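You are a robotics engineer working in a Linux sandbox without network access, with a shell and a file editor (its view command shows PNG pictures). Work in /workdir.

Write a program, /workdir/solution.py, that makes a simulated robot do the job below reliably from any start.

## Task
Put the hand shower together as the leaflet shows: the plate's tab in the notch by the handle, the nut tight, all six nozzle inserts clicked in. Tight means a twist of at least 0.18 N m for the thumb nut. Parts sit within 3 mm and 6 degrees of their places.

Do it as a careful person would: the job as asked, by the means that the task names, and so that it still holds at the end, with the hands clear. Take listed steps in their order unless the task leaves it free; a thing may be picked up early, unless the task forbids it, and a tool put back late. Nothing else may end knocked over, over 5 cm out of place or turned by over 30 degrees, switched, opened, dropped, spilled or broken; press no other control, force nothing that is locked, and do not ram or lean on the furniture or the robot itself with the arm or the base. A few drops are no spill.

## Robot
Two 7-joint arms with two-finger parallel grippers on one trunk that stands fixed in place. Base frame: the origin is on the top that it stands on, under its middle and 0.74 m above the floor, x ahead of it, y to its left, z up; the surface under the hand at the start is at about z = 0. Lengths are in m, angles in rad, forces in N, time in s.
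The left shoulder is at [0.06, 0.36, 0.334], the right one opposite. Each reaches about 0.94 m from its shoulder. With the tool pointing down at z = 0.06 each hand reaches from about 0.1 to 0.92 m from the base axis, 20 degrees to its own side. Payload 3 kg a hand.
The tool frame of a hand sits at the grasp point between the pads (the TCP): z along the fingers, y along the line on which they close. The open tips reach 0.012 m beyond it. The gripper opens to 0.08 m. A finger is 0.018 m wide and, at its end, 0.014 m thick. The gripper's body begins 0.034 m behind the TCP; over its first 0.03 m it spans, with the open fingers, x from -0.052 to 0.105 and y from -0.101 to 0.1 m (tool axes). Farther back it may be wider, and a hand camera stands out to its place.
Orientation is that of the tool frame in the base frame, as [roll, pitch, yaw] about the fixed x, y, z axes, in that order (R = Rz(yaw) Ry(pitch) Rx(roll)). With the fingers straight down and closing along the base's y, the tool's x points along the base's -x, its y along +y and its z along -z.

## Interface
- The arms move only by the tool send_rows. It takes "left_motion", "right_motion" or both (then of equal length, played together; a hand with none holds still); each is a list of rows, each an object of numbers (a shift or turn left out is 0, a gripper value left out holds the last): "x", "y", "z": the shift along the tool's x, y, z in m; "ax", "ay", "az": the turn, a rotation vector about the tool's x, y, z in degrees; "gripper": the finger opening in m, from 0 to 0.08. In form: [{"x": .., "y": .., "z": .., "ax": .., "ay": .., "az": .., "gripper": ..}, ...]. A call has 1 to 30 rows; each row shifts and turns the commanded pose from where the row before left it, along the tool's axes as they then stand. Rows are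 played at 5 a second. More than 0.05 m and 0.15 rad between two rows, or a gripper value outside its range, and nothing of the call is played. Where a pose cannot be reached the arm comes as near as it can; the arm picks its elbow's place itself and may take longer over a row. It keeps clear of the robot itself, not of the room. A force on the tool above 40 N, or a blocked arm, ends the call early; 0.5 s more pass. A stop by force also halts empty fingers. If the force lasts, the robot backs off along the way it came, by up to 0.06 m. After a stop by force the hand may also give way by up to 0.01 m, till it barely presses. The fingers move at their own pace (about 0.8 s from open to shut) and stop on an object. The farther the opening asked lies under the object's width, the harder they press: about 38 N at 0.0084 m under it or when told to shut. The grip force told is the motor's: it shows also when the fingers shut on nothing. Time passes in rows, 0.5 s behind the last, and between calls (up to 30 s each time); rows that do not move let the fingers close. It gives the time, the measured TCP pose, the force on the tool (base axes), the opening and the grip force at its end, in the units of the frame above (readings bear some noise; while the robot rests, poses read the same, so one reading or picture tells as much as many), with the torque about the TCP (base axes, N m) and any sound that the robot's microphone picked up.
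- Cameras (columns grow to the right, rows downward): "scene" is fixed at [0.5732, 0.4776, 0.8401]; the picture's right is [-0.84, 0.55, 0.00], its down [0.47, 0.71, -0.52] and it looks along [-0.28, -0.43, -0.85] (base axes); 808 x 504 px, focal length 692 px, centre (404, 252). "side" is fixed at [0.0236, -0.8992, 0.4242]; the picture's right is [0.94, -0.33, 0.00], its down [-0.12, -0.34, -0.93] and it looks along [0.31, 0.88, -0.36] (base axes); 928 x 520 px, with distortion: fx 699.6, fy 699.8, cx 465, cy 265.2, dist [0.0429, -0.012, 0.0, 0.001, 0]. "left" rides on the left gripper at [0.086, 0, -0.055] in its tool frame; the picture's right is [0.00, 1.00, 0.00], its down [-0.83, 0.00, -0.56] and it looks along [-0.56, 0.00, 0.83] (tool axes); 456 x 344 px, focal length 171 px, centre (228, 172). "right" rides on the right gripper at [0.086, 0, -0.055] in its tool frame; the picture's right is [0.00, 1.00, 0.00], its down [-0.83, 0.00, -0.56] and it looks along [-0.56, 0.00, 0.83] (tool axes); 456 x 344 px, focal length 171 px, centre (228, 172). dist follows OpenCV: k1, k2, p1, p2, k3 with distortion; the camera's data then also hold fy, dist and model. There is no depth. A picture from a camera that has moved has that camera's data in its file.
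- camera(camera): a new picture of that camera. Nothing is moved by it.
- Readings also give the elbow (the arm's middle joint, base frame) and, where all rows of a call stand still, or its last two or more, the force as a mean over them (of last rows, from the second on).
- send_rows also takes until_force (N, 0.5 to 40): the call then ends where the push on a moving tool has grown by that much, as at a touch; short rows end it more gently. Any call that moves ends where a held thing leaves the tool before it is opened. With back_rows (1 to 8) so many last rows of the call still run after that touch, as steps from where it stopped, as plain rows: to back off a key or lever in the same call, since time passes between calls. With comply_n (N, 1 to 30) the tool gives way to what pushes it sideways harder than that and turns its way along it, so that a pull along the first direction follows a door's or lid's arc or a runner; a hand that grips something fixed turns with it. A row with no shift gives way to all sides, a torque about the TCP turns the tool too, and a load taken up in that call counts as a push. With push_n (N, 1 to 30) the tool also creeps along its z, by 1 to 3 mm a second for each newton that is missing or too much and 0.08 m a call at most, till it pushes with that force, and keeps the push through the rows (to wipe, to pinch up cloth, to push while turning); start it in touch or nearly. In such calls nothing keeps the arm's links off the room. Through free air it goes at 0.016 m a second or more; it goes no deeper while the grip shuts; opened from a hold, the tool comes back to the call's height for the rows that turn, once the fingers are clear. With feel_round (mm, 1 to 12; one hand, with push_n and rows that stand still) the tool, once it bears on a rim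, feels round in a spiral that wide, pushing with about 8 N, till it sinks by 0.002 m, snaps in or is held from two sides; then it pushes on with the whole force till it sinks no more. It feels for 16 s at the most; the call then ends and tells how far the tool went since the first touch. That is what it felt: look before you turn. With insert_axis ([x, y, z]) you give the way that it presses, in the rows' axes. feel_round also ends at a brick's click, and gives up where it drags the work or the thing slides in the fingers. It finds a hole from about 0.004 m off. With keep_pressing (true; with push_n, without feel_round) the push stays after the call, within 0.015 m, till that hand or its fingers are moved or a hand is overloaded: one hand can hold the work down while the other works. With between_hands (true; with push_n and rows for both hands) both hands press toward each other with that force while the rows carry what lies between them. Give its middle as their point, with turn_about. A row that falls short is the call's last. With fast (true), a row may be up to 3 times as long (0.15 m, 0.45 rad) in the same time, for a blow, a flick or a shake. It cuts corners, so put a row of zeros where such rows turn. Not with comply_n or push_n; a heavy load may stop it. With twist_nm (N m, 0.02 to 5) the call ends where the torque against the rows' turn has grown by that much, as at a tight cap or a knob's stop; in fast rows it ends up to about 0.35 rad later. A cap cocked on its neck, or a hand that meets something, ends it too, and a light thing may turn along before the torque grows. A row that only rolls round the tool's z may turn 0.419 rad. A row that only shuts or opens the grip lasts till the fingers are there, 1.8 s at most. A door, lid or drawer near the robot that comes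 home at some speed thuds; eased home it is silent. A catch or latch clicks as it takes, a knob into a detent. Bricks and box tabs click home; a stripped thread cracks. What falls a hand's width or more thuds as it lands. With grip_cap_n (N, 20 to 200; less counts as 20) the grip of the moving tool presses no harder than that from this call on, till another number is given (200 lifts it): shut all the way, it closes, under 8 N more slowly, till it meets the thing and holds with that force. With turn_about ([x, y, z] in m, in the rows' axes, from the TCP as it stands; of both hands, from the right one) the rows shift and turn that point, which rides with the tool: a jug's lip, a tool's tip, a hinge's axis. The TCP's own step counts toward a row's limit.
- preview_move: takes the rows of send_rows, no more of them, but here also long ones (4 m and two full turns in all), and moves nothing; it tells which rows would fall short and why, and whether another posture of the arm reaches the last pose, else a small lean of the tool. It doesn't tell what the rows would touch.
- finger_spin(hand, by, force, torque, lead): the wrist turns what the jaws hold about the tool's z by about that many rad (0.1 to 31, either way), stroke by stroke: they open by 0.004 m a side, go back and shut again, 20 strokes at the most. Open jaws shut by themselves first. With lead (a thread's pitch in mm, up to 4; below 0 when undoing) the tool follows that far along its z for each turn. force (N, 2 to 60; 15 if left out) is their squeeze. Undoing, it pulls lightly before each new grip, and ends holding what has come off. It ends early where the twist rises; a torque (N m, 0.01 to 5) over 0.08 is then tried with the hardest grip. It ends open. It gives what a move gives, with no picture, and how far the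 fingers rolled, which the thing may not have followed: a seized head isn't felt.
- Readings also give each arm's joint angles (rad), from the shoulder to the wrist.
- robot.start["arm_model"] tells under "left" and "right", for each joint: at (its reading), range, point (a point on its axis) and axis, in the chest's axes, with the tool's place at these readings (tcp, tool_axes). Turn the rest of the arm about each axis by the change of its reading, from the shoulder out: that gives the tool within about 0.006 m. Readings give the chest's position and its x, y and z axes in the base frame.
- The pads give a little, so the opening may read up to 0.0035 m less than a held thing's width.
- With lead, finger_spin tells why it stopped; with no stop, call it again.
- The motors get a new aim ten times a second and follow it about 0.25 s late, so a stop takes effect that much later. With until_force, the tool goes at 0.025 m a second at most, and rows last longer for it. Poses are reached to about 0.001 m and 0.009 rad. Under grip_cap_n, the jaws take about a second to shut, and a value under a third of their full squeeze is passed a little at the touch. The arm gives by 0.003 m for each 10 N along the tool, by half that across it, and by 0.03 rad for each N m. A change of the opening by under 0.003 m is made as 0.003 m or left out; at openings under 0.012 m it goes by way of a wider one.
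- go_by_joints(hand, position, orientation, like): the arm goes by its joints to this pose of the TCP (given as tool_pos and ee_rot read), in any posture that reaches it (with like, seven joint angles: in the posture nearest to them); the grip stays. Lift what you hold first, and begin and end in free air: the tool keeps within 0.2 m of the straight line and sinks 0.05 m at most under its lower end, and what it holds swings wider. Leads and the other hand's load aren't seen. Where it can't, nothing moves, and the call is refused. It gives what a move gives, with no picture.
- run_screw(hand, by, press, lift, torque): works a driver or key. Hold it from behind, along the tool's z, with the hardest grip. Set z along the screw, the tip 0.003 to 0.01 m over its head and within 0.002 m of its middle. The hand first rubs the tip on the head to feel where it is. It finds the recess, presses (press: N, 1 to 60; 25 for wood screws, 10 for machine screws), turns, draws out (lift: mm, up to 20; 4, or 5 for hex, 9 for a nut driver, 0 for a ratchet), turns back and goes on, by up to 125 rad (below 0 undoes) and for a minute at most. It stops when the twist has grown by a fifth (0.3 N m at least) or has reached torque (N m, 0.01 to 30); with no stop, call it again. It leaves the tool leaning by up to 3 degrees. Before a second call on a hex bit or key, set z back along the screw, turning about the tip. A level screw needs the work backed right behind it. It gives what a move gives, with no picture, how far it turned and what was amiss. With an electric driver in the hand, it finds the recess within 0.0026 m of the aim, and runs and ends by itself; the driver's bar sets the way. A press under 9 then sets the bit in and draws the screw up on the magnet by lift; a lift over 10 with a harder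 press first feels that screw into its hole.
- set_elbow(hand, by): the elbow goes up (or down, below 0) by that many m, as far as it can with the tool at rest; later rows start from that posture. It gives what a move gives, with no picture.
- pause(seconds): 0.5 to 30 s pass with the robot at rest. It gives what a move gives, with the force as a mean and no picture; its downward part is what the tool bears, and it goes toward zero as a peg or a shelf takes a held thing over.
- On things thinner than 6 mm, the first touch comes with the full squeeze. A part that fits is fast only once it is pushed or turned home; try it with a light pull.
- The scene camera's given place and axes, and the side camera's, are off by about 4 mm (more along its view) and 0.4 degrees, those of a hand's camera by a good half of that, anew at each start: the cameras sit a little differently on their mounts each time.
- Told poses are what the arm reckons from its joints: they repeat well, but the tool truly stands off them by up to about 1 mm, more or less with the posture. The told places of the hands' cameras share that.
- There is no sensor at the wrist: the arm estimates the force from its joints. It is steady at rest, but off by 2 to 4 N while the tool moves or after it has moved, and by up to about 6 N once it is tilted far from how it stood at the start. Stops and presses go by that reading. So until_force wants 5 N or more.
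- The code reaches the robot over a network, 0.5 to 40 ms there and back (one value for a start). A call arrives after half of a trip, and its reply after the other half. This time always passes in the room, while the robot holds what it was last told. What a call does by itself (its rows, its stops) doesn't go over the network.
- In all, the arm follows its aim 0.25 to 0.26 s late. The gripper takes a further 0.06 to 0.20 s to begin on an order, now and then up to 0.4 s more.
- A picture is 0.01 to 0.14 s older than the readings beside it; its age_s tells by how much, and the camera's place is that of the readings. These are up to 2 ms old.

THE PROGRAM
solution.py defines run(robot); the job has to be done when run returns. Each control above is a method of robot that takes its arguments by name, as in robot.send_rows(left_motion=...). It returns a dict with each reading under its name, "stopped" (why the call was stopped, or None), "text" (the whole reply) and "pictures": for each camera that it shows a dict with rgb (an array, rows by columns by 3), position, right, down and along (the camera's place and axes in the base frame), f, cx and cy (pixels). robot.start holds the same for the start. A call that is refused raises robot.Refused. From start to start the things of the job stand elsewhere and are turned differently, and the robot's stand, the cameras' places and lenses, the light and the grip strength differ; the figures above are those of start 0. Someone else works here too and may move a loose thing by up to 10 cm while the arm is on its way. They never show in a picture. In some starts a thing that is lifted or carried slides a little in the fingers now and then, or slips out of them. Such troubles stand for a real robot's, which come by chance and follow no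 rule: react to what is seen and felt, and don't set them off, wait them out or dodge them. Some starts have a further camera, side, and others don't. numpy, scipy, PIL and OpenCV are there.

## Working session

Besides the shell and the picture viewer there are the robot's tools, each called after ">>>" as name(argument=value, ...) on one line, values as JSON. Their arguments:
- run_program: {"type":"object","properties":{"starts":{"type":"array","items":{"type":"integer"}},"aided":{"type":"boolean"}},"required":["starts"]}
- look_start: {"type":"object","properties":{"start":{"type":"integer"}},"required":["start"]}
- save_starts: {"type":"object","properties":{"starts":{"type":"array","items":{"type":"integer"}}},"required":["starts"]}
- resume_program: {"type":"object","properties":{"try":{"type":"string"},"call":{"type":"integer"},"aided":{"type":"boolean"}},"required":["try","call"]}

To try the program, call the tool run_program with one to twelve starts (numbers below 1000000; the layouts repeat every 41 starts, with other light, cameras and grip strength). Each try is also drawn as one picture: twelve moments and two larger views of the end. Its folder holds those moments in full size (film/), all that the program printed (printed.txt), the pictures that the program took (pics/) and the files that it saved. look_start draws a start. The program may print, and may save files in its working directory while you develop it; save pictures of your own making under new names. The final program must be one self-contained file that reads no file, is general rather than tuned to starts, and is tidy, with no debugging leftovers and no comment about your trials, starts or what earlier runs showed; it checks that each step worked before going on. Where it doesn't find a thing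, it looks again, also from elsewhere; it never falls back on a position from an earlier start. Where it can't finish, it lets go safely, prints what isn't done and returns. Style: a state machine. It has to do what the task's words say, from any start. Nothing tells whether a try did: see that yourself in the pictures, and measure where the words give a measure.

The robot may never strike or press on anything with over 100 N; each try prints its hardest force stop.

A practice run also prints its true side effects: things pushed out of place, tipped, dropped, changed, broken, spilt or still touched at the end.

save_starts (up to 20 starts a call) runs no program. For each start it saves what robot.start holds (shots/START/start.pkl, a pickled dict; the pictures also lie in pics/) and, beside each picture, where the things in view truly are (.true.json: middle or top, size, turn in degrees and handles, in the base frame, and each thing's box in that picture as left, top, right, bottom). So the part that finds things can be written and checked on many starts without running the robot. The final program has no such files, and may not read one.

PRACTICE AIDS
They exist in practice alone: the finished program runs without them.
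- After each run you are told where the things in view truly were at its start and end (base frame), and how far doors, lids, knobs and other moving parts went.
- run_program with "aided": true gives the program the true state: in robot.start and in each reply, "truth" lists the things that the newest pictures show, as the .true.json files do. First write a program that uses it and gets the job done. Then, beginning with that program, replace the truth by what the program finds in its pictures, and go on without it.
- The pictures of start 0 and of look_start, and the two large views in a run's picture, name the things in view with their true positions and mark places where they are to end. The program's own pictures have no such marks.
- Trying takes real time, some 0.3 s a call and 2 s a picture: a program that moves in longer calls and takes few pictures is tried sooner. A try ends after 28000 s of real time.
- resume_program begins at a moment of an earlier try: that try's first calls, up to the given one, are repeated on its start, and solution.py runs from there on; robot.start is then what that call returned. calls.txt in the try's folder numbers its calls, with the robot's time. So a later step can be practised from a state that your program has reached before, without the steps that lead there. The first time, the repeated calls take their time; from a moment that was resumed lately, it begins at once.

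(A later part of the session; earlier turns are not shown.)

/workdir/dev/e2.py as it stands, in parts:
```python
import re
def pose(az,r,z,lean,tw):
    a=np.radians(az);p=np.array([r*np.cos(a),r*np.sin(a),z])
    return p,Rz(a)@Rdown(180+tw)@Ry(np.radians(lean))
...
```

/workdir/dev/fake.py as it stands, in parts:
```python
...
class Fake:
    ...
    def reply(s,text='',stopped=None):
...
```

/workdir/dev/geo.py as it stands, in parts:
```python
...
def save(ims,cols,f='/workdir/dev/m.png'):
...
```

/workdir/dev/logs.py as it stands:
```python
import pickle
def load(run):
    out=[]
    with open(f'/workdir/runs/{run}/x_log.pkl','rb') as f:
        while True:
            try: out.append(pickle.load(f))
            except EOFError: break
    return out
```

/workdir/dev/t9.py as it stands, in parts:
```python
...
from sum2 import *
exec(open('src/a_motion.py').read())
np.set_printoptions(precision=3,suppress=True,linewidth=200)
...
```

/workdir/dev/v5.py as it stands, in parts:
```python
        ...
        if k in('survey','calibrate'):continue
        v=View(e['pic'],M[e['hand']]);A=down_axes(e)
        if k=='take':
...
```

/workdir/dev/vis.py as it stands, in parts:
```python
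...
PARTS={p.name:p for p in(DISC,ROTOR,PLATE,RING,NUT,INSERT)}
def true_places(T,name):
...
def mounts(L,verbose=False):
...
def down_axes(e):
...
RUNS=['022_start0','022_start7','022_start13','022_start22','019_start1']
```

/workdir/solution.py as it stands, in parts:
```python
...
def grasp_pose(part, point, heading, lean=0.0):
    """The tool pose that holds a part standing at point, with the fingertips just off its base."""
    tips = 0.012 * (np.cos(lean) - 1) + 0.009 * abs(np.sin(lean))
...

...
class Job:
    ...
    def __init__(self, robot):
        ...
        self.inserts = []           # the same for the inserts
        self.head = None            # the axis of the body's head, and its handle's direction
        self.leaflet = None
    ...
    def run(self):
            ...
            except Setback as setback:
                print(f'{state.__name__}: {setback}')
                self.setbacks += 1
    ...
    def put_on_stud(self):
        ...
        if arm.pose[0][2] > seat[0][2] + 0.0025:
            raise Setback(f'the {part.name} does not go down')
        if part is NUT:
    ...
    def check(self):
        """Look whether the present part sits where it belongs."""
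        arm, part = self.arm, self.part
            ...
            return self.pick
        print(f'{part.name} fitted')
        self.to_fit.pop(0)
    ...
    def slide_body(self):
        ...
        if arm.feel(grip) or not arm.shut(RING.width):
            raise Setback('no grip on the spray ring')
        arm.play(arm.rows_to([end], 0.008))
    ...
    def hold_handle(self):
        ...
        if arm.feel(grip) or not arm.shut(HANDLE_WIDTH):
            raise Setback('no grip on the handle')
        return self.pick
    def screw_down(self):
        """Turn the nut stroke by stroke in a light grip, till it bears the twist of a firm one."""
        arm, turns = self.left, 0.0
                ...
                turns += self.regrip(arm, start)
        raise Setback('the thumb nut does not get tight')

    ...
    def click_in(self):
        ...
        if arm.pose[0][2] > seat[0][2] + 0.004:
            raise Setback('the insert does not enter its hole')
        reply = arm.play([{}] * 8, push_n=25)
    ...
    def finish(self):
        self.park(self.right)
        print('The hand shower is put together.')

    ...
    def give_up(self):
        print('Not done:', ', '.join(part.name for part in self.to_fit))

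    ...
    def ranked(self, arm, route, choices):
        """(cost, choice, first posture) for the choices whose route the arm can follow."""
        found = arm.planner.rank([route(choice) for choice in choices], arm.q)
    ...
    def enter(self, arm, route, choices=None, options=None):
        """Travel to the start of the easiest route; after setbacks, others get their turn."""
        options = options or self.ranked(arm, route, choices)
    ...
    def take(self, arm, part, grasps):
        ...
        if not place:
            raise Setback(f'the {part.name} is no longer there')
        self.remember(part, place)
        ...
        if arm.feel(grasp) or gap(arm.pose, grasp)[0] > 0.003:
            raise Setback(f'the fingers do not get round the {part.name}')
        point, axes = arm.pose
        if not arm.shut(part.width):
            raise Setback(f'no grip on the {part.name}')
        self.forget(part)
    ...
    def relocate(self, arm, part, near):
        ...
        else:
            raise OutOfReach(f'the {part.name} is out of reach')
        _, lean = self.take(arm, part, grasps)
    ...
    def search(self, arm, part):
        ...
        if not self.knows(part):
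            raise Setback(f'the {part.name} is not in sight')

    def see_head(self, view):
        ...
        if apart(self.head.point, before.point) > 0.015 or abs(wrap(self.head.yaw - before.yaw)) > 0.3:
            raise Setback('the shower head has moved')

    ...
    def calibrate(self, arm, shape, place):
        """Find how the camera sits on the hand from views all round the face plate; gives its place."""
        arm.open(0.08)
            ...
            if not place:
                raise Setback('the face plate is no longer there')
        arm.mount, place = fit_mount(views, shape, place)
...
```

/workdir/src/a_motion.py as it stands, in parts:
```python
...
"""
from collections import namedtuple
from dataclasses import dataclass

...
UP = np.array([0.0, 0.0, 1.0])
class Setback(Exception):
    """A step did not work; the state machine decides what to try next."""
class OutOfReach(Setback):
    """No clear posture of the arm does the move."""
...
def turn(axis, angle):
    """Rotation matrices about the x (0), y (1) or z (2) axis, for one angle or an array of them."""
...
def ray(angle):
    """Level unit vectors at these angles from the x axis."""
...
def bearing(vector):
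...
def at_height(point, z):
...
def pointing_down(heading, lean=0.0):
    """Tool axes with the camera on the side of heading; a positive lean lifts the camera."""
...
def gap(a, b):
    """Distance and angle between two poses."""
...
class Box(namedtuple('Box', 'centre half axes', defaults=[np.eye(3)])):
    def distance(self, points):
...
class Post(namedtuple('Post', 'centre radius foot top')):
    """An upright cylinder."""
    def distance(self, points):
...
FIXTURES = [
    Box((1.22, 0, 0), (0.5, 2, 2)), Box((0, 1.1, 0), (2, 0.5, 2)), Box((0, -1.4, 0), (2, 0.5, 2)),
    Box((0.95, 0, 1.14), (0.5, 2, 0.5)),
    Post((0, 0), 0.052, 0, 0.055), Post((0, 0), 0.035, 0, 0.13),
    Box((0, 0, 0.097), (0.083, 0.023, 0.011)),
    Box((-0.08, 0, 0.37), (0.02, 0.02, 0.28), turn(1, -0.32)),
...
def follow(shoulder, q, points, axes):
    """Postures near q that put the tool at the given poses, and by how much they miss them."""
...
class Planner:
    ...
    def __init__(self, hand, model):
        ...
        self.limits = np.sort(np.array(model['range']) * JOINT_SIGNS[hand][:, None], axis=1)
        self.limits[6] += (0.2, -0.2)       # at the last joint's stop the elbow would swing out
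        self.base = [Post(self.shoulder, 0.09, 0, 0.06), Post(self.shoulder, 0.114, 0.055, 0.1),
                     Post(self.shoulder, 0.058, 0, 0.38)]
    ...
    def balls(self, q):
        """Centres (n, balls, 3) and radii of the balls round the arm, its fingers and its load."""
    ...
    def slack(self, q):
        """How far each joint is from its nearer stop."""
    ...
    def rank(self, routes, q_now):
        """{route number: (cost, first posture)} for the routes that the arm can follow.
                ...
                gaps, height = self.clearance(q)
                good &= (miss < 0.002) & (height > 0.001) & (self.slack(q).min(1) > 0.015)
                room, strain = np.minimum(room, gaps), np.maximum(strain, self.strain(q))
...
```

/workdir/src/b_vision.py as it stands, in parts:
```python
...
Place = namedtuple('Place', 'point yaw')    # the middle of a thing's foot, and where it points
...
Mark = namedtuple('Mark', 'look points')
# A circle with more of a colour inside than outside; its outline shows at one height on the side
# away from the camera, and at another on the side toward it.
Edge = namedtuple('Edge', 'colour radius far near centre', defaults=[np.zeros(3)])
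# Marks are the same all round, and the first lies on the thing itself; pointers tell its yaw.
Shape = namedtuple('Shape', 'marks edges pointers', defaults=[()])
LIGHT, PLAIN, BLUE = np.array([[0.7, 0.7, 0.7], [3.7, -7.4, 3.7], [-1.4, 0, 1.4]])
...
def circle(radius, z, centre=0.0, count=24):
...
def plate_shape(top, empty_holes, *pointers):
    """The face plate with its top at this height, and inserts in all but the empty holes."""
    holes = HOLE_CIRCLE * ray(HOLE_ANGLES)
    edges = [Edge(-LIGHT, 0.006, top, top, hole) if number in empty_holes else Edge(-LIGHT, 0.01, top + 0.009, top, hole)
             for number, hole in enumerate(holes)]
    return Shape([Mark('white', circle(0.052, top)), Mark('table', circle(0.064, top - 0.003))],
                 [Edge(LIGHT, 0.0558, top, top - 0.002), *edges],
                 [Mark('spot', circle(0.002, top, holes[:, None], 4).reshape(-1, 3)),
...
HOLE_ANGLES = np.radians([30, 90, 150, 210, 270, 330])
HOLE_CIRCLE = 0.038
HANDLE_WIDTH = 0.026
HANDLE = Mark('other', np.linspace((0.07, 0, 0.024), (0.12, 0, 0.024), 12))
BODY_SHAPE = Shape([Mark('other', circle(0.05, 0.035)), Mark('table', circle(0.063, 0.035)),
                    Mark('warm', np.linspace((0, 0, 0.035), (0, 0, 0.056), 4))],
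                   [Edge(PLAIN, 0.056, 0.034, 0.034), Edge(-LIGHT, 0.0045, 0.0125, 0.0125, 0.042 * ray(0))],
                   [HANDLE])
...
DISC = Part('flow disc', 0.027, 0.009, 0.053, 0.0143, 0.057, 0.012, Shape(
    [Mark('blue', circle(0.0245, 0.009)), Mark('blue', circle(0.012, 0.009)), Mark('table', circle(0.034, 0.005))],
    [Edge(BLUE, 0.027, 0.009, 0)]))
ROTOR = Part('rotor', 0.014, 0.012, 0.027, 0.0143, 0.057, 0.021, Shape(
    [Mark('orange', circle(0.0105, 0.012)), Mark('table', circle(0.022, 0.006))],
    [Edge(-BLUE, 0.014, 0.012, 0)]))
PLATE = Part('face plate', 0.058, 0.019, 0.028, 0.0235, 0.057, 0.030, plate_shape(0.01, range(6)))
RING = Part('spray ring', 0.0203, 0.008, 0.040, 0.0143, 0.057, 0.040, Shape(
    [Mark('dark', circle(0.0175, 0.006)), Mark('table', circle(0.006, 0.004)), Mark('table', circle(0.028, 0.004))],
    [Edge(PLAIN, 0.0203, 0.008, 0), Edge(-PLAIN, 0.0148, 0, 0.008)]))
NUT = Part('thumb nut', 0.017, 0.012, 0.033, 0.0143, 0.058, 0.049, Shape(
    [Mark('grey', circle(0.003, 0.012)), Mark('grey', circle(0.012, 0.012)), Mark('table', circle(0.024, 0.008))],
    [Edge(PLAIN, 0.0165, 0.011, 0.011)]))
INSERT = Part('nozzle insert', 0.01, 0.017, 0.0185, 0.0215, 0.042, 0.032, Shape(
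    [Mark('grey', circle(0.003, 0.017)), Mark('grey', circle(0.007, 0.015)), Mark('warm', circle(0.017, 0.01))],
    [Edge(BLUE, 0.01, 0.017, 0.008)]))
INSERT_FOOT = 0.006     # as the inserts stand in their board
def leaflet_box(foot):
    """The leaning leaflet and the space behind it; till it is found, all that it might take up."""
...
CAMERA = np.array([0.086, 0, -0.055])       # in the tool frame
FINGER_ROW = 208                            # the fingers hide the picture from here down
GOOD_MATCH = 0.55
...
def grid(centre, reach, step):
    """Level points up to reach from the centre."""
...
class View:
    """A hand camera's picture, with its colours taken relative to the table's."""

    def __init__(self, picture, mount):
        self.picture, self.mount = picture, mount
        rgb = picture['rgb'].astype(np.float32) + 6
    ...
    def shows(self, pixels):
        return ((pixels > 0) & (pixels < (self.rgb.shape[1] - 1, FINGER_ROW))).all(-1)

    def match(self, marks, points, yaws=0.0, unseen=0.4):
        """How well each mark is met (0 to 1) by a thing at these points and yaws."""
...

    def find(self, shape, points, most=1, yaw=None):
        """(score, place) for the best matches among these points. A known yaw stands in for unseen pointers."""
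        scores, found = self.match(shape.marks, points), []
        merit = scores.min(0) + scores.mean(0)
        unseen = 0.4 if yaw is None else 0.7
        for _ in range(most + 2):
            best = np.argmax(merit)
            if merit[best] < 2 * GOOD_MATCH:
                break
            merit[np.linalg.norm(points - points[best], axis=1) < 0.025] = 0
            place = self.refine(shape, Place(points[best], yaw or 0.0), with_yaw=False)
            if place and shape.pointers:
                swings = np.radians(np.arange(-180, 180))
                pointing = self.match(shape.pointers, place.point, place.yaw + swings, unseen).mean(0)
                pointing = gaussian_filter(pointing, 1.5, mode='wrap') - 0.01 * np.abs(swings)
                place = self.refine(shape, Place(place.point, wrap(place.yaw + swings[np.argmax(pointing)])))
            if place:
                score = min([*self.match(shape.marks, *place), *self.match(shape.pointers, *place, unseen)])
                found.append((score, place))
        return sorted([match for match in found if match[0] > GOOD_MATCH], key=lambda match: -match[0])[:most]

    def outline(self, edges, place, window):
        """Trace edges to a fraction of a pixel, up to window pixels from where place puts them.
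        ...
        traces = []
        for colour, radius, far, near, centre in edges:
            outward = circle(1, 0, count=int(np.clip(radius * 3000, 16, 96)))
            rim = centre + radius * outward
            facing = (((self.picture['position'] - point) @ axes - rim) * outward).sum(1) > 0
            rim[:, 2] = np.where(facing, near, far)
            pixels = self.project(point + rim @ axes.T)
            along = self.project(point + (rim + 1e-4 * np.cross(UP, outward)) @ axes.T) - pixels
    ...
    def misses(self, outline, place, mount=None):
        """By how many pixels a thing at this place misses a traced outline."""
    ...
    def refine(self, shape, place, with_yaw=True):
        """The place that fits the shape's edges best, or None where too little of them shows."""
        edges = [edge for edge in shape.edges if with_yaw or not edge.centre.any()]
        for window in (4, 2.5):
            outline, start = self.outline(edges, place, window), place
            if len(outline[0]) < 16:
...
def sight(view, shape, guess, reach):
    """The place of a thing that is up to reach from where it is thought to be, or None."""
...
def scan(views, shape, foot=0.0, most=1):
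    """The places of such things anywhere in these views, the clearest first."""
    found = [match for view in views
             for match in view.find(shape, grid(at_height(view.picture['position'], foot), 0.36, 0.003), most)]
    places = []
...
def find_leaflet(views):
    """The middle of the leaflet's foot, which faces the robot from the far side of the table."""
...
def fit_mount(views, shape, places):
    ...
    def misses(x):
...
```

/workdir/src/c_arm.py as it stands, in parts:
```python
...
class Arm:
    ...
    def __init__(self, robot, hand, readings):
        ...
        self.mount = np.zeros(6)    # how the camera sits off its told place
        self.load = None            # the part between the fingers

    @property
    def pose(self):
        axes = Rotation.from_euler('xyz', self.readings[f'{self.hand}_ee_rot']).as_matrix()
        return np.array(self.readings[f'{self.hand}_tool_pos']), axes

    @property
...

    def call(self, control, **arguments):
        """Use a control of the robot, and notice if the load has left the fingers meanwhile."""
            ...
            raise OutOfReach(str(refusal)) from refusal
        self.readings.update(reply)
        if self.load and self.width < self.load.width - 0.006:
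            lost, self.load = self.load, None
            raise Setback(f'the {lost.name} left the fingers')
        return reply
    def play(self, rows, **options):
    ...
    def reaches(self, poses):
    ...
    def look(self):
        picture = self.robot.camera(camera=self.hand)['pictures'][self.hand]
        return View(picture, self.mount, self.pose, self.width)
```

```bash
cd /workdir; python3 - <<'EOF'
s=open('src/b_vision.py').read()
s=s.replace("[Edge(BLUE, 0.027, 0.009, 0)]","[Edge(BLUE + 0.5 * LIGHT, 0.0267, 0.0085, 0.0085)]")
s=s.replace("[Edge(-BLUE, 0.014, 0.012, 0)]","[Edge(-BLUE, 0.0138, 0.012, 0.001)]")
s=s.replace("[Edge(PLAIN, 0.0165, 0.011, 0.011)]","[Edge(PLAIN, 0.016, 0.009, 0.009)]")
s=s.replace("[Edge(BLUE, 0.01, 0.017, 0.008)]","[Edge(BLUE, 0.0098, 0.017, 0.009)]")
old=s[s.index("    def find(self"):s.index("    def outline(self")]
new='''    def find(self, shape, points, most=1, yaw=None):
        """(score, place) for the best matches among these points. A known yaw stands in for unseen pointers."""
        scores, found = self.match(shape.marks, points), []
        merit = scores.min(0) + scores.mean(0)
        swings, unseen = (np.arange(-180, 180), 0.4) if yaw is None else (np.arange(-25, 26), 0.9)
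        for _ in range(most + 2):
            best = np.argmax(merit)
            if merit[best] < 2 * GOOD_MATCH:
                break
            merit[np.linalg.norm(points - points[best], axis=1) < 0.025] = 0
            place = self.refine(shape, Place(points[best], yaw or 0.0), with_yaw=False)
            if place and shape.pointers:
                yaws = place.yaw + np.radians(swings)
                pointing = gaussian_filter(self.match(shape.pointers, place.point, yaws, unseen).mean(0), 2)
                place = self.refine(shape, Place(place.point, yaws[np.argmax(pointing - 1e-4 * np.abs(swings))]))
            if place:
                score = min([*self.match(shape.marks, *place), *self.match(shape.pointers, *place, unseen)])
                found.append((score, place))
        return sorted([match for match in found if match[0] > GOOD_MATCH], key=lambda match: -match[0])[:most]

'''
s=s.replace(old,new)
s=s.replace("def __init__(self, picture, mount):\n        self.picture, self.mount = picture, mount","def __init__(self, picture, mount, load=None):\n        self.picture, self.mount = picture, mount\n        self.last_row = PLATE_ROW if load is PLATE else FINGER_ROW")
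s=s.replace("(self.rgb.shape[1] - 1, FINGER_ROW)","(self.rgb.shape[1] - 1, self.last_row)")
s=s.replace("FINGER_ROW = 208                            # the fingers hide the picture from here down","FINGER_ROW, PLATE_ROW = 208, 120            # the fingers, or a held plate, hide the picture from here down")
s=s.replace("0.36, 0.003), most)]","0.33, 0.003), most)]")
open('src/b_vision.py','w').write(s)
s=open('src/a_motion.py').read()
s=s.replace("        self.limits[6] += (0.2, -0.2)       # at the last joint's stop the elbow would swing out\n","        self.limits[1, 0] = -1.15           # leaning farther back, the arm folds onto itself\n        self.limits[6] += (0.2, -0.2)       # at the last joint's stop the elbow would swing out\n")
s=s.replace("(self.slack(q).min(1) > 0.015)","(self.slack(q).min(1) > 0.04)")
s=s.replace("from collections import namedtuple\n","import re\nfrom collections import namedtuple\n")
open('src/a_motion.py','w').write(s)
s=open('src/c_arm.py').read()
s=s.replace("        self.load = None            # the part between the fingers\n","        self.load = None            # the part between the fingers\n        self.clicked = False        # whether the last sound was a catch snapping in\n")
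s=s.replace('''    def call(self, control''','''    @property
    def gripping(self):
        return self.readings[f'{self.hand}_finger_force'] > 5

    def call(self, control''')
s=s.replace('''        self.readings.update(reply)
''','''        self.readings.update(reply)
        for sound in re.findall('snap|pop', ' '.join(re.findall('heard:.*', reply['text']))):
            self.clicked = sound == 'snap'
''')
s=s.replace("return View(picture, self.mount, self.pose, self.width)","return View(picture, self.mount, self.load)")
open('src/c_arm.py','w').write(s)
s=open('dev/v5.py').read().replace("View(e['pic'],M[e['hand']])","View(e['pic'],M[e['hand']],PARTS.get(e['load']))");open('dev/v5.py','w').write(s)
EOF
cat > src/d_job.py <<'EOF'


# ----------------------------------------------------------------------------------------- job

HEADINGS = np.radians(np.arange(0, 360, 15))
LEANS = np.radians([0, 10, 18, 25, 30])
WORK_SPOT = np.array([0.30, 0.11, 0.0])     # both arms reach the head and its handle here
PARKING = {'left': np.array([0.40, 0.42, 0.33]), 'right': np.array([0.36, -0.60, 0.33])}
SURVEY_SPOTS = {'left': [(0.28, 0.27), (0.27, 0.1), (0.27, -0.07), (0.27, -0.24)],
                'right': [(0.28, -0.14), (0.31, -0.31), (0.29, -0.5)]}
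APPROACH = 0.075
NUT_PITCH, NUT_TURNS = 0.00125, 5.6
NUT_TORQUE = 0.3


def raised(pose, height):
    return pose[0] + height * UP, pose[1]


def backed(pose, distance):
    return pose[0] - distance * pose[1][:, 2], pose[1]


def grasp_pose(part, point, heading, lean=0.0):
    """The tool pose that holds a part standing at point, with the fingertips just off its base."""
    tips = 0.012 * (np.cos(lean) - 1) + 0.009 * abs(np.sin(lean))
    return point + (part.hold + tips) * UP - 0.016 * np.sin(lean) * ray(heading), pointing_down(heading, lean)


def grasp_route(part, point):
    """For a heading and a lean: the pose to look from, one just short of the grasp, and the grasp."""
    def route(choice):
        heading, lean = choice
        grasp = grasp_pose(part, point, heading, lean)
        return [(backed(grasp, APPROACH)[0], pointing_down(heading, 0.5 * lean)), backed(grasp, 0.03), grasp]
    return route


def view_pose(point, heading, height, slant=0.15):
    """The upright tool pose at this height whose camera sees point at this slant from straight down."""
    axes, camera_height = pointing_down(heading), height - CAMERA[2]
    camera = at_height(point, camera_height) + slant * (camera_height - point[2]) * ray(heading)
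    return camera - axes @ CAMERA, axes


class Job:
    """The state machine. A state is a method that returns the next state. If it raises a Setback
    instead, the hand draws back and the state is entered again."""

    MOST_SETBACKS = 9

    def __init__(self, robot):
        readings = dict(robot.start)
        self.left, self.right = Arm(robot, 'left', readings), Arm(robot, 'right', readings)
        self.arm = self.left        # the arm at work
        self.to_fit = [DISC, ROTOR, PLATE, RING, NUT] + [INSERT] * 6
        self.empty_holes = list(range(6))
        self.places = {part: [] for part in self.to_fit}    # where loose parts were last seen
        self.head = None            # the axis of the body's head, and its handle's direction
        self.leaflet = None
        self.in_hand = None         # the load's place in the tool frame
        self.nut_turns = 0.0
        self.secured = False        # whether the present nut is tight, or the insert has clicked
        self.setbacks = 0
        self.random = np.random.default_rng(0)

    def run(self):
        state = self.start
        while state:
            try:
                state = state()
            except Setback as setback:
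                print(f'{state.__name__}: {setback}')
                self.setbacks += 1
                self.attempt(self.draw_back)
                if self.setbacks > self.MOST_SETBACKS:
                    state = self.give_up

    @property
    def part(self):
        return self.to_fit[0]

    # -- states

    def start(self):
        for arm in (self.left, self.right):
            point, axes = arm.pose
            height = max(point[2], 0.32)
            arm.move((at_height(point, height), axes), 0.005)
            arm.move((np.array([min(point[0], 0.36), point[1], height]), axes), 0.005)
        self.park(self.right)
        return self.survey_table

    def survey_table(self):
        views = self.survey([DISC, ROTOR, PLATE, RING])
        self.leaflet = find_leaflet(views) or self.leaflet
        self.head = next(iter(scan(views, BODY_SHAPE)), self.head)
        if not (self.head and self.leaflet):
            raise Setback('the shower body or the leaflet is not in sight')
        return self.calibrate_left

    def calibrate_left(self):
        self.search(PLATE)
        self.places[PLATE] = [self.calibrate(PLATE.shape, self.places[PLATE].pop())]
        return self.pick

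    def pick(self):
        part = self.part
        if part is NUT and not self.places[NUT]:
            return self.fetch_nut
        if part is NUT and not self.right.gripping:
            return self.hold_handle
        self.search(part)
        grasps = self.upright_grasps()
        if not grasps:
            return self.fetch_nut if part is NUT else self.lift_out
        self.take(grasps)
        return self.put_in_hole if part is INSERT else self.put_on_stud

    def lift_out(self):
        """Take a part that has to go elsewhere first, leaning the hand as far as that takes."""
        part = self.part
        self.search(part)
        self.arm.open(part.width + 0.02)
        self.prepare(leave_out=part)
        for lean in LEANS:
            grasps = self.ranked(grasp_route(part, self.places[part][0].point),
                                 [(heading, side * lean) for heading in HEADINGS for side in (1, -1)])
            if grasps:
                self.take(grasps)
                return self.set_down
        raise OutOfReach(f'the {part.name} is out of reach')

    def set_down(self):
        """Put the load on a free spot that is easy to reach."""
        arm, part = self.arm, self.part
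        if not arm.load:
            return self.pick
        self.prepare()
        near = WORK_SPOT + (0.08, 0.08, 0)
        spots = grid(near, 0.16, 0.02)
        room = np.min([obstacle.distance(spots + 0.005 * UP) for obstacle in arm.planner.obstacles], axis=0)
        spot = spots[np.argmax(np.minimum(room, part.radius + 0.06) - 0.1 * np.linalg.norm(spots - near, axis=1))]
        route = grasp_route(part, spot)
        choice = self.enter(route, [(heading, self.in_hand.lean) for heading in HEADINGS])
        down = route(choice)[-1]
        arm.move(raised(down, 0.015))
        arm.feel(raised(down, 0.0003), 6)
        self.let_go()
        self.places[part].insert(0, Place(spot, choice[0] + self.in_hand.yaw))
        return self.pick

    def put_on_stud(self):
        arm, part = self.arm, self.part
        if not arm.load:
            return self.check
        seat = self.line_up()
        if part is NUT:
            seat, self.nut_turns = raised(seat, NUT_TURNS * NUT_PITCH), 0.0
        arm.feel(raised(seat, -0.003), 8)
        if arm.pose[0][2] > seat[0][2] + 0.0025:
            arm.play([{}] * 3, push_n=8, feel_round=3)
        if arm.pose[0][2] > seat[0][2] + 0.0025:
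            raise Setback(f'the {part.name} does not go down')
        if part is NUT:
            return self.screw_down
        self.let_go()
        return self.check

    def check(self):
        """Look whether the present part sits where it belongs."""
        part = self.part
        view = self.find_head(with_part=True)
        point = self.seat_point()
        if view is None or view.match(part.shape.marks[:1], point)[0] < 0.7:
            return self.pick
        if part in (NUT, INSERT) and not self.secured:
            return self.grip_again
        print(f'{part.name} fitted')
        self.to_fit.pop(0)
        self.setbacks, self.secured = 0, False
        if part is NUT:
            self.hand_work_to(self.right)
        if part is INSERT:
            self.empty_holes.pop(0)
        return self.finish if not self.to_fit else self.slide_body if part is RING else self.pick

    def slide_body(self):
        """Draw the body by its ring to where both arms reach it; the handle trails behind."""
        arm = self.hand_work_to(self.left)
        self.find_head()
        spot = np.array([WORK_SPOT[0], np.clip(self.head.point[1] + 0.08, WORK_SPOT[1], 0.27), 0])

        def route(heading):
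            grip, end = (grasp_pose(RING, at_height(point, RING.seat), heading) for point in (self.head.point, spot))
            return [view_pose(self.head.point, heading, 0.13), raised(grip, 0.04), grip, end, raised(end, APPROACH)]

        arm.open(RING.width + 0.02)
        self.prepare(leave_out='head')
        heading = self.enter(route, HEADINGS)
        self.see_head()
        _, above, grip, end, _ = route(heading)
        arm.move(above, 0.001)
        if arm.feel(grip) or not arm.shut(RING.width):
            raise Setback('no grip on the spray ring')
        arm.play(arm.rows_to([end], 0.008))
        self.head = Place(at_height(arm.pose[0], 0), self.head.yaw)
        self.let_go()
        return self.calibrate_right

    def calibrate_right(self):
        self.hand_work_to(self.right)
        self.find_head()
        self.head = self.calibrate(self.head_shape(), self.head)
        return self.pick

    def fetch_nut(self):
        """The right hand brings the nut to where the left can take it."""
        self.hand_work_to(self.right)
        self.survey([NUT, INSERT], also=[WORK_SPOT] * bool(self.setbacks))
        return self.lift_out

    def hold_handle(self):
        arm = self.hand_work_to(self.right)
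        self.find_head()
        point, along = self.head

        def route(choice):
            side, lean = choice
            grip = at_height(point + 0.165 * ray(along), 0.022), pointing_down(along + side * np.pi, lean if side else -lean)
            return [raised(grip, 0.065), grip]

        arm.open(0.055)
        self.prepare(leave_out='head', also=[Post(point, 0.125, 0.085, 0.4)])
        grips = self.ranked(route, [(side, lean) for side in (0, 1) for lean in (0.45, 0.52, 0.6, 0.9, 1.0)])
        if not grips:
            self.setbacks += 1
            return self.slide_body if self.setbacks <= self.MOST_SETBACKS else self.give_up
        if arm.feel(route(self.enter(route, options=grips))[1]) or not arm.shut(HANDLE_WIDTH):
            raise Setback('no grip on the handle')
        self.arm = self.left
        return self.pick

    def screw_down(self):
        """Turn the nut stroke by stroke in a light grip, till it bears the twist of a firm one."""
        arm = self.arm
        if not arm.gripping:
            return self.check
        arm.load, start = None, arm.pose
        while self.nut_turns < 2 * NUT_TURNS:
            if not arm.shut(NUT.width, 20):
                raise Setback('the thumb nut is not between the fingers')
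            sink = NUT_PITCH / 15 if arm.pose[0][2] > NUT.seat + NUT.hold + 0.001 else 0
            resisted = arm.play([{'az': 24, 'z': sink}] * 6, twist_nm=0.2)['stopped']
            self.roll_back(start)
            if resisted or self.nut_turns > NUT_TURNS + 0.4:
                if arm.shut(NUT.width, 30) and arm.play([{'az': 2}] * 20, twist_nm=NUT_TORQUE)['stopped']:
                    if self.nut_turns < NUT_TURNS - 1.2:
                        raise Setback('the thumb nut jams')
                    self.secured = True
                    self.let_go()
                    return self.check
                self.roll_back(start)
        self.nut_turns = NUT_TURNS
        raise Setback('the thumb nut does not get tight')

    def put_in_hole(self):
        arm = self.arm
        if not arm.load:
            return self.check
        seat = self.line_up()
        arm.clicked = False
        arm.feel(raised(seat, -0.002), 8)
        if arm.pose[0][2] > seat[0][2] + 0.0065:
            arm.play([{}] * 3, push_n=8, feel_round=3)
        if arm.pose[0][2] > seat[0][2] + 0.0065:
            raise Setback('the insert does not enter its hole')
        return self.press_home

    def press_home(self):
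        arm = self.arm
        if not arm.gripping:
            return self.check
        arm.play([{}] * 8, push_n=25)
        if not arm.clicked or arm.pose[0][2] > INSERT.seat + INSERT.hold + 0.002:
            self.attempt(self.draw_back)
            return self.put_in_hole
        self.let_go()
        self.secured = arm.clicked
        return self.check

    def grip_again(self):
        """Take hold of a nut or insert that is in its place, but not yet fast."""
        arm, part = self.arm, self.part
        arm.open(part.width + 0.009)
        self.prepare(leave_out='head')
        heading = self.enter(self.fit_route(), self.fit_headings())
        self.see_head()
        grip = raised(grasp_pose(part, self.seat_point(), heading), 0.004)
        arm.move(raised(grip, 0.03), 0.0006)
        if arm.feel(grip) or not arm.shut(part.width):
            raise Setback(f'no grip on the {part.name}')
        return self.screw_down if part is NUT else self.press_home

    def finish(self):
        self.park(self.right)
        print('The hand shower is put together.')

    def give_up(self):
        if self.arm.load:
            self.attempt(self.set_down)
        for self.arm in (self.arm, self.other_arm):
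            self.arm.load = None
            self.attempt(self.draw_back)
            self.attempt(lambda: self.park(self.arm))
        print('Not done:', ', '.join(part.name for part in self.to_fit) or 'parking the arms')

    # -- moving

    @property
    def other_arm(self):
        return self.right if self.arm is self.left else self.left

    @staticmethod
    def attempt(action):
        try:
            action()
        except Setback as setback:
            print(setback)

    def hand_work_to(self, arm):
        if arm is not self.arm:
            self.park(self.arm)
            self.arm = arm
        self.draw_back()
        return arm

    def draw_back(self):
        """Bring the hand into free air; it keeps its load, but nothing else that it grips."""
        arm = self.arm
        if arm.gripping and not arm.load:
            arm.open(arm.width + 0.01)
        point, axes = arm.pose
        height = 0.088 if not arm.load else 0.095
        if point[2] < height - 0.005:
            heading, lean = bearing(axes[:, 0]), np.arcsin(axes[2, 0])
            back = backed(arm.pose, min((height - point[2]) / np.cos(lean), APPROACH))
            arm.move(backed(arm.pose, 0.03), 0.005)
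            arm.move((back[0], pointing_down(heading, 0.5 * lean)), 0.005)

    def let_go(self):
        self.arm.load = None
        self.draw_back()

    def roll_back(self, start):
        """Open from the nut and roll back to the start of the stroke, which is counted."""
        angle = gap(start, self.arm.pose)[1]
        self.arm.play([{'gripper': NUT.width + 0.009}] + [{'az': -np.degrees(angle) / 7}] * 7)
        self.nut_turns += angle / (2 * np.pi)

    def prepare(self, leave_out=None, also=()):
        """Tell the planner of the arm at work what is in the way now."""
        arm, other = self.arm, self.other_arm
        obstacles = FIXTURES + [leaflet_box(self.leaflet)] + list(also)
        obstacles += [Post(place.point, 0.033 if part is INSERT else part.radius, 0, place.point[2] + part.height)
                      for part, places in self.places.items() if part is not leave_out for place in places]
        if self.head and leave_out != 'head':
            point, yaw = self.head
            obstacles += [Post(point, 0.056, 0, 0.035 if PLATE in self.to_fit else 0.05), Post(point, 0.017, 0, 0.06),
                          Box(at_height(point + 0.13 * ray(yaw), 0.016), (0.075, 0.014, 0.016), turn(2, yaw))]
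        centres, radii = other.planner.balls(other.q[None])
        arm.planner.obstacles, arm.planner.other_arm = obstacles, (centres[0], radii)
        arm.planner.opening, arm.planner.load_radius = arm.width, arm.load.radius if arm.load else 0

    def ranked(self, route, choices):
        """(cost, choice, first posture) for the choices whose route the arm can follow."""
        found = self.arm.planner.rank([route(choice) for choice in choices], self.arm.q)
        return [(cost, choices[k], q) for k, (cost, q) in found.items()]

    def enter(self, route, choices=None, options=None):
        """Travel to the start of the easiest route; after setbacks, others get their turn."""
        options = options or self.ranked(route, choices)
        chance = self.random.uniform(0, 0.3 * self.setbacks, len(options))
        for k in np.argsort([option[0] for option in options] + chance)[:4]:
            _, choice, q = options[k]
            first, *rest = route(choice)
            try:
                self.arm.travel(first, q)
            except OutOfReach:
                continue
            if not rest or self.arm.reaches(rest):
                return choice
        raise OutOfReach(f'the {self.arm.hand} arm finds no way there')

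    def park(self, arm):
        at_work, self.arm = self.arm, arm
        try:
            self.prepare()
            self.enter(lambda heading: [(PARKING[arm.hand], pointing_down(heading))], HEADINGS)
        finally:
            self.arm = at_work

    def upright_grasps(self):
        """The ways to take the part from straight above. The plate has to end with its tab at the handle."""
        part, place = self.part, self.places[self.part][0]
        self.arm.open(part.width + 0.02)
        self.prepare(leave_out=part)
        grasps = self.ranked(grasp_route(part, place.point), [(heading, 0.0) for heading in HEADINGS])
        if part is not PLATE or not grasps:
            return grasps
        self.prepare(leave_out='head')
        turned = [heading + self.head.yaw - place.yaw for _, (heading, _), _ in grasps]
        onward = self.arm.planner.rank([self.fit_route()(heading) for heading in turned], self.arm.q)
        return [(grasps[k][0] + cost, *grasps[k][1:]) for k, (cost, _) in onward.items()]

    def fit_route(self):
        """For a heading: the pose to look at the head from, and the way down to the part's seat."""
        def route(heading):
            seat = grasp_pose(self.part, self.seat_point(), heading)
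            poses = [view_pose(self.head.point, heading, 0.15), raised(seat, 0.065 - self.part.seat), seat]
            if self.part is NUT:
                poses += [(seat[0], pointing_down(heading + swing)) for swing in (0.5, -0.6, -1.8, -3.0)]
            return poses
        return route

    def fit_headings(self):
        """The plate's tab has to meet the notch; by an insert, the fingers have room only along the rim."""
        if self.part is PLATE:
            return [self.head.yaw - self.in_hand.yaw]
        if self.part is INSERT:
            return self.head.yaw + HOLE_ANGLES[self.empty_holes[0]] + np.array([0, np.pi])
        return HEADINGS

    def take(self, grasps):
        """Grasp the present part after a close look at it, and lift it."""
        arm, part, expected = self.arm, self.part, self.places[self.part][0]
        self.prepare(leave_out=part)
        heading, lean = choice = self.enter(grasp_route(part, expected.point), options=grasps)
        place = sight(arm.look(), part.shape, expected, 0.012)
        if not place:
            self.places[part] = []
            raise Setback(f'the {part.name} is no longer there')
        self.places[part][0] = place
        _, near, grasp = grasp_route(part, place.point)(choice)
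        arm.move(near, 0.0006)
        if arm.feel(grasp) or gap(arm.pose, grasp)[0] > 0.003:
            raise Setback(f'the fingers do not get round the {part.name}')
        point, axes = arm.pose
        if not arm.shut(part.width):
            raise Setback(f'no grip on the {part.name}')
        self.places[part].pop(0)
        arm.load = part
        self.in_hand = Hold((place.point - point) @ axes * (1, 0, 1), place.yaw - heading, lean)
        self.attempt(self.draw_back)

    def line_up(self):
        """Bring the load just over its seat after a look at the head; gives the tool's pose at the seat."""
        arm, part = self.arm, self.part
        self.prepare(leave_out='head')
        heading = self.enter(self.fit_route(), self.fit_headings())
        yaw_before = self.head.yaw
        self.see_head()
        axes = pointing_down(heading + self.head.yaw - yaw_before)
        seat = self.seat_point() - axes @ self.in_hand.point, axes
        arm.move(raised(seat, 0.065 - part.seat))
        arm.move(raised(seat, part.entry + 0.003 - part.seat), 0.0003)
        return seat

    # -- looking

    def head_shape(self, with_part=False):
        """How the head looks now, or once the present part is in its place."""
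        if PLATE in self.to_fit[with_part:]:
            return BODY_SHAPE
        return plate_shape(0.04, self.empty_holes[with_part and self.part is INSERT:], HANDLE)

    def seat_point(self):
        point = at_height(self.head.point, self.part.seat)
        if self.part is INSERT:
            return point + HOLE_CIRCLE * ray(self.head.yaw + HOLE_ANGLES[self.empty_holes[0]])
        return point

    def look_at(self, point, height, slant=0.15, headings=HEADINGS):
        self.prepare()
        self.enter(lambda heading: [view_pose(point, heading, height, slant)], headings)
        return self.arm.look()

    def survey(self, parts, also=()):
        """Look over this arm's side of the table; after setbacks, from other places and directions."""
        views, spread = [], min(self.setbacks, 3)
        for spot in [*also, *SURVEY_SPOTS[self.arm.hand]]:
            spot = at_height(spot[:2] + spread * self.random.uniform(-0.025, 0.025, 2), 0)
            across = np.pi / 2 + spread * self.random.uniform(-0.3, 0.3)
            try:
                views.append(self.look_at(spot, 0.22, 0.4, across + np.array([0, np.pi, 0.4, np.pi - 0.4])))
            except OutOfReach:
                continue
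        for part in parts:
            self.places[part] = scan(views, part.shape, INSERT_FOOT * (part is INSERT), self.to_fit.count(part))
        return views

    def search(self, part):
        if not self.places[part]:
            self.survey([part])
        if not self.places[part]:
            raise Setback(f'the {part.name} is not in sight')

    def see_head(self):
        """Measure the head from where the hand is; if it has moved, plans for its old place are void."""
        head = sight(self.arm.look(), self.head_shape(), self.head, 0.015)
        if not head:
            self.find_head()
            raise Setback('the shower head has moved')
        self.head = head

    def find_head(self, with_part=False):
        """Look at the head wherever it is now. Gives the view, unless the head lacks the present part."""
        view = self.look_at(self.head.point, 0.14, 0.2)
        for shape in [self.head_shape(True)] * with_part + [self.head_shape()]:
            head = sight(view, shape, self.head, 0.015)
            if head:
                self.head = head
                return view
        views = [self.look_at(self.head.point, 0.22, 0.3)]
        for more in (True, False):
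            for shape in [self.head_shape(True)] * with_part + [self.head_shape()]:
                for self.head in scan(views, shape):
                    return self.find_head(with_part)
            if more:
                views = self.survey([], also=[self.head.point])
        raise Setback('the shower head is not in sight')

    def calibrate(self, shape, place):
        """Find how the camera sits on the hand from views all round the face plate; gives its place."""
        arm, views = self.arm, []
        for heading, height in ((np.pi, 0.2), (1.0, 0.12), (np.pi, 0.1), (-1.0, 0.12)):
            views.append(self.look_at(place.point, height, 0.25, heading + np.array([0, -0.3, 0.3, -0.6, 0.6])))
            seen = sight(views[-1], shape, place, 0.015)
            if not seen:
                raise Setback('the face plate is no longer there')
            arm.mount, place = fit_mount(views, shape, [place] * (len(views) - 1) + [seen])
        return place


def run(robot):
    Job(robot).run()
EOF
cd dev; python3 v5.py
```

```text
MISSED 022_start0 15 body face plate [0.81 0.81 1.   1.  ]
flow disc            6 mean [-0.37  0.21  0.    0.99 -0.31] sd [0.32 0.42 0.  ] max [1.02 0.89 0.  ] min score 0.96
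body flow disc       5 mean [-0.66  0.16 -0.09  0.91 -0.42] sd [0.72 0.46 0.39] max [1.65 0.91 0.66] min score 0.85
body None            10 mean [-0.02  0.1  -0.04  0.87 -0.4 ] sd [0.48 0.58 0.41] max [0.88 1.09 0.81] min score 0.85
rotor                7 mean [0.17 0.14 0.   0.96 0.06] sd [0.43 0.35 0.  ] max [0.93 0.82 0.  ] min score 0.72
body rotor           5 mean [-0.23 -0.19  0.01  0.92 -0.38] sd [0.25 0.61 0.28] max [0.61 1.1  0.46] min score 0.87
face plate           5 mean [-0.26 -0.27  0.02  0.96  0.  ] sd [0.43 0.66 0.29] max [1.09 1.5  0.49] min score 0.96
head                 44 mean [-0.13  0.16 -0.1   0.89 -0.03] sd [0.42 0.47 0.32] max [0.97 1.15 0.51] min score 0.73
spray ring           5 mean [ 0.24 -0.47  0.    1.    0.18] sd [0.57 0.52 0.  ] max [0.92 1.06 0.  ] min score 1.0
thumb nut            6 mean [ 0.37  0.44  0.    0.99 -0.44] sd [1.03 0.58 0.  ] max [1.84 1.27 0.  ] min score 0.97
nozzle insert        12 mean [0.03 0.22 0.   1.   0.13] sd [0.27 0.23 0.  ] max [0.74 0.49 0.  ] min score 1.0
head +inserts        23 mean [0.15 0.12 0.45 0.87 0.07] sd [0.4  0.47 0.3 ] max [1.2  0.88 0.98] min score 0.75
body face plate      4 mean [-0.54 -0.19  0.85  0.73 -0.2 ] sd [0.21 0.57 1.36] max [0.74 1.06 3.02] min score 0.71
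```

```bash
cd /workdir/dev; python3 - <<'EOF'
s=open('/workdir/src/b_vision.py').read()
s=s.replace('''# A circle with more of a colour inside than outside; its outline shows at one height on the side
# away from the camera, and at another on the side toward it.
Edge = namedtuple('Edge', 'colour radius far near centre', defaults=[np.zeros(3)])''','''# A round outline with more of a colour inside than outside. Its radius and height are given for
# the side away from the camera, and for the side toward it if they differ there.
Edge = namedtuple('Edge', 'colour far near centre', defaults=[None, np.zeros(3)])''')
s=s.replace('''    edges = [Edge(-LIGHT, 0.006, top, top, hole) if number in empty_holes else Edge(-LIGHT, 0.01, top + 0.009, top, hole)
             for number, hole in enumerate(holes)]''','''    edges = [Edge(-LIGHT, (0.006, top), centre=hole) if number in empty_holes
             else Edge(-LIGHT, (0.01, top + 0.009), (0.01, top), hole) for number, hole in enumerate(holes)]''')
s=s.replace("Edge(LIGHT, 0.0558, top, top - 0.002)","Edge(LIGHT, (0.0558, top), (0.0558, top - 0.002))")
s=s.replace("[Edge(PLAIN, 0.056, 0.034, 0.034), Edge(-LIGHT, 0.0045, 0.0125, 0.0125, 0.042 * ray(0))]","[Edge(PLAIN, (0.0563, 0.034)), Edge(-LIGHT, (0.0043, 0.0125), centre=0.042 * ray(0))]")
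s=s.replace("Edge(BLUE + 0.5 * LIGHT, 0.0267, 0.0085, 0.0085)","Edge(BLUE + 0.5 * LIGHT, (0.027, 0.008))")
s=s.replace("Edge(-BLUE, 0.0138, 0.012, 0.001)","Edge(-BLUE, (0.0138, 0.012), (0.0138, 0.001))")
s=s.replace("[Edge(PLAIN, 0.0203, 0.008, 0), Edge(-PLAIN, 0.0148, 0, 0.008)]","[Edge(PLAIN, (0.0203, 0.008), (0.0203, 0)), Edge(-PLAIN, (0.0148, 0), (0.0148, 0.008))]")
s=s.replace("Edge(PLAIN, 0.016, 0.009, 0.009)","Edge(PLAIN, (0.015, 0.012), (0.0165, 0.009))")
s=s.replace("Edge(BLUE, 0.0098, 0.017, 0.009)","Edge(BLUE, (0.0098, 0.017), (0.0098, 0.009))")
s=s.replace('''        for colour, radius, far, near, centre in edges:
            outward = circle(1, 0, count=int(np.clip(radius * 3000, 16, 96)))
            rim = centre + radius * outward
            facing = (((self.picture['position'] - point) @ axes - rim) * outward).sum(1) > 0
            rim[:, 2] = np.where(facing, near, far)
''','''        for colour, far, near, centre in edges:
            outward = circle(1, 0, count=int(np.clip(far[0] * 3000, 16, 96)))
            facing = outward @ ((self.picture['position'] - point) @ axes - centre) > far[0]
            radius, z = np.where(facing[:, None], near or far, far).T[:, :, None]
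            rim = centre + radius * outward + z * UP
''')
open('/workdir/src/b_vision.py','w').write(s)
EOF
cat > v8.py <<'EOF'
from vis import *
for run in RUNS:
    L=logs.load(run);M=mounts(L)
    for e in L:
        if e['stack'][0]=='take' and (e['part']=='thumb nut'):
            v=View(e['pic'],M[e['hand']]);A=down_axes(e);t=true_places(e['truth'],'thumb nut')[0];out=[]
            for ed in ([Edge(PLAIN,(.015,.012),(.0165,.009))],[Edge(LIGHT,(.015,.012),(.0165,.009))],[Edge(PLAIN,(.0147,.012),(.017,.010))],[Edge(LIGHT,(.0147,.012))]):
                sh=Shape(NUT.shape.marks,ed);p=sight(v,sh,t,.01);r=v.misses(v.outline(ed,p,2.5),p);out+=[A@(p.point-t.point)*1e3,np.array([np.median(r),np.median(abs(r))])]
            print(run[-2:],e['hand'][0],*out)
L=logs.load(RUNS[0]);M=mounts(L);e=L[15];v=View(e['pic'],M['left'],PLATE);t=true_places(e['truth'],'shower body')[0]
g=grid(t.point,.02,.002);sc=v.match(BODY_SHAPE.marks,g);b=np.argmax(sc.min(0)+sc.mean(0));print(sc[:,b],(g[b]-t.point)*1e3,v.refine(BODY_SHAPE,Place(g[b],0),False),t)
EOF
python3 v8.py
```

```text
t0 r [0.25 0.87] [-0.2  0.3] [ 0.12 -0.22] [-0.1  0.4] [0.6  0.82] [-0.35  0.55] [-0.08  0.24] [-0.6  0.6]
t0 l [0.36 0.86] [-0.3  0.3] [0.5  1.01] [-0.2  0.2] [0.7  0.82] [-0.4   0.45] [1.15 0.99] [-0.15  0.25]
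t7 r [-1.04  0.36] [-0.5  0.6] [-1.23  0.14] [-0.2  0.3] [-0.82  0.36] [-0.55  0.6 ] [-0.87 -0.05] [-0.15  0.2 ]
t7 l [-0.28 -0.46] [-0.5  0.7] [-0.48 -0.21] [-0.3  0.3] [ 0.2  -0.41] [-0.5  0.7] [ 0.24 -0.06] [-0.2  0.2]
t1 r [-0.81  0.86] [-0.4  0.4] [-0.64  0.64] [-0.2  0.2] [-0.64  0.96] [-0.45  0.5 ] [-0.44  0.72] [-0.3  0.3]
t1 l [-0.65 -0.41] [-0.4  0.5] [-0.85 -0.33] [-0.2  0.3] [-0.34 -0.54] [-0.3  0.5] [-0.31 -0.11] [-0.3  0.3]
[0.78 0.73 1.  ] [-4.  2.  0.] Place(point=array([ 0.16, -0.02,  0.  ]), yaw=np.float64(0.005548106102389598)) Place(point=array([ 0.16, -0.02,  0.  ]), yaw=np.float64(-1.1693705988362009))
```

```bash
cd /workdir/dev; sed -i 's/Edge(PLAIN, (0.015, 0.012), (0.0165, 0.009))/Edge(LIGHT + 0.5 * PLAIN, (0.0151, 0.012), (0.0166, 0.0095))/' ../src/b_vision.py
cat > v8.py <<'EOF'
from vis import *
L=logs.load(RUNS[0]);M=mounts(L);e=L[15];v=View(e['pic'],M['left'],PLATE);t=true_places(e['truth'],'shower body')[0];sh=BODY_SHAPE
g=grid(t.point+(.003,.002,0),.02,.002);sc=v.match(sh.marks,g);m=sc.min(0)+sc.mean(0);b=np.argmax(m);print(sc[:,b],(g[b]-t.point)*1e3,(m>m.max()-.02).sum())
p=v.refine(sh,Place(g[b],t.yaw),False);print((p.point-t.point)*1e3,v.match(sh.marks,*p),len(v.outline(sh.edges,p,2.5)[0]))
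print(v.match(sh.marks,*t))
ims=[np.dstack([v.looks['table']*255]*3).astype(np.uint8),e['pic']['rgb']]
save([cv2.resize(i[:170,130:330],None,fx=3,fy=3) for i in ims],2)
EOF
python3 v8.py
```

```text
[0.8  0.73 1.  ] [-3. -6.  0.] 3Traceback (most recent call last):
  File "/workdir/dev/v8.py", line 4, in <module>
    p=v.refine(sh,Place(g[b],t.yaw),False);print((p.point-t.point)*1e3,v.match(sh.marks,*p),len(v.outline(sh.edges,p,2.5)[0]))
                                                  ^^^^^^^
AttributeError: 'NoneType' object has no attribute 'point'
```

```bash
cd /workdir/dev; python3 - <<'EOF'
s=open('/workdir/src/b_vision.py').read()
s=s.replace('''        for window in (4, 2.5):
            outline, start''','''        scale = self.picture['f'] / np.linalg.norm(place.point - self.picture['position'])
        for window in (max(3, 0.008 * scale), 3, 2.5):
            outline, start''')
s=s.replace("Mark('other', circle(0.05, 0.035)), Mark('table', circle(0.063, 0.035))","Mark('other', circle(0.051, 0.035)), Mark('table', circle(0.062, 0.035))")
open('/workdir/src/b_vision.py','w').write(s)
EOF
python3 v5.py; sed -n '/def set_down/,/return self.pick/p' ../src/d_job.py >/dev/null
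```

```text
no plate right 22
flow disc            6 mean [ 0.09  0.21  0.    1.   -0.13] sd [0.32 0.44 0.  ] max [0.59 0.93 0.  ] min score 0.98
body flow disc       5 mean [-0.42  0.19  0.09  0.92 -0.2 ] sd [0.72 0.46 0.24] max [1.43 0.96 0.38] min score 0.9
body None            10 mean [ 0.2   0.13  0.1   0.87 -0.15] sd [0.48 0.58 0.29] max [0.94 1.09 0.59] min score 0.85
rotor                7 mean [0.23 0.12 0.   0.96 0.07] sd [0.44 0.34 0.  ] max [0.92 0.76 0.  ] min score 0.71
body rotor           5 mean [-0.03 -0.16  0.15  0.93 -0.12] sd [0.26 0.67 0.23] max [0.42 1.18 0.42] min score 0.91
face plate           5 mean [-0.26 -0.27  0.02  0.96  0.  ] sd [0.43 0.66 0.29] max [1.09 1.5  0.49] min score 0.96
body face plate      5 mean [-0.17  0.05  0.92  0.73 -0.14] sd [0.23 0.62 1.28] max [0.45 1.05 3.41] min score 0.68
head                 44 mean [-0.13  0.16 -0.1   0.89 -0.04] sd [0.42 0.47 0.32] max [0.97 1.16 0.5 ] min score 0.73
spray ring           5 mean [ 0.4  -0.45  0.    1.    0.26] sd [0.51 0.56 0.  ] max [0.99 1.1  0.  ] min score 1.0
thumb nut            6 mean [-0.63  0.17  0.    0.99 -0.22] sd [0.59 0.48 0.  ] max [1.48 0.97 0.  ] min score 0.98
nozzle insert        12 mean [0.04 0.22 0.   1.   0.13] sd [0.27 0.23 0.  ] max [0.76 0.48 0.  ] min score 0.99
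head +inserts        23 mean [0.15 0.12 0.45 0.87 0.07] sd [0.4  0.47 0.3 ] max [1.2  0.88 0.98] min score 0.75
```

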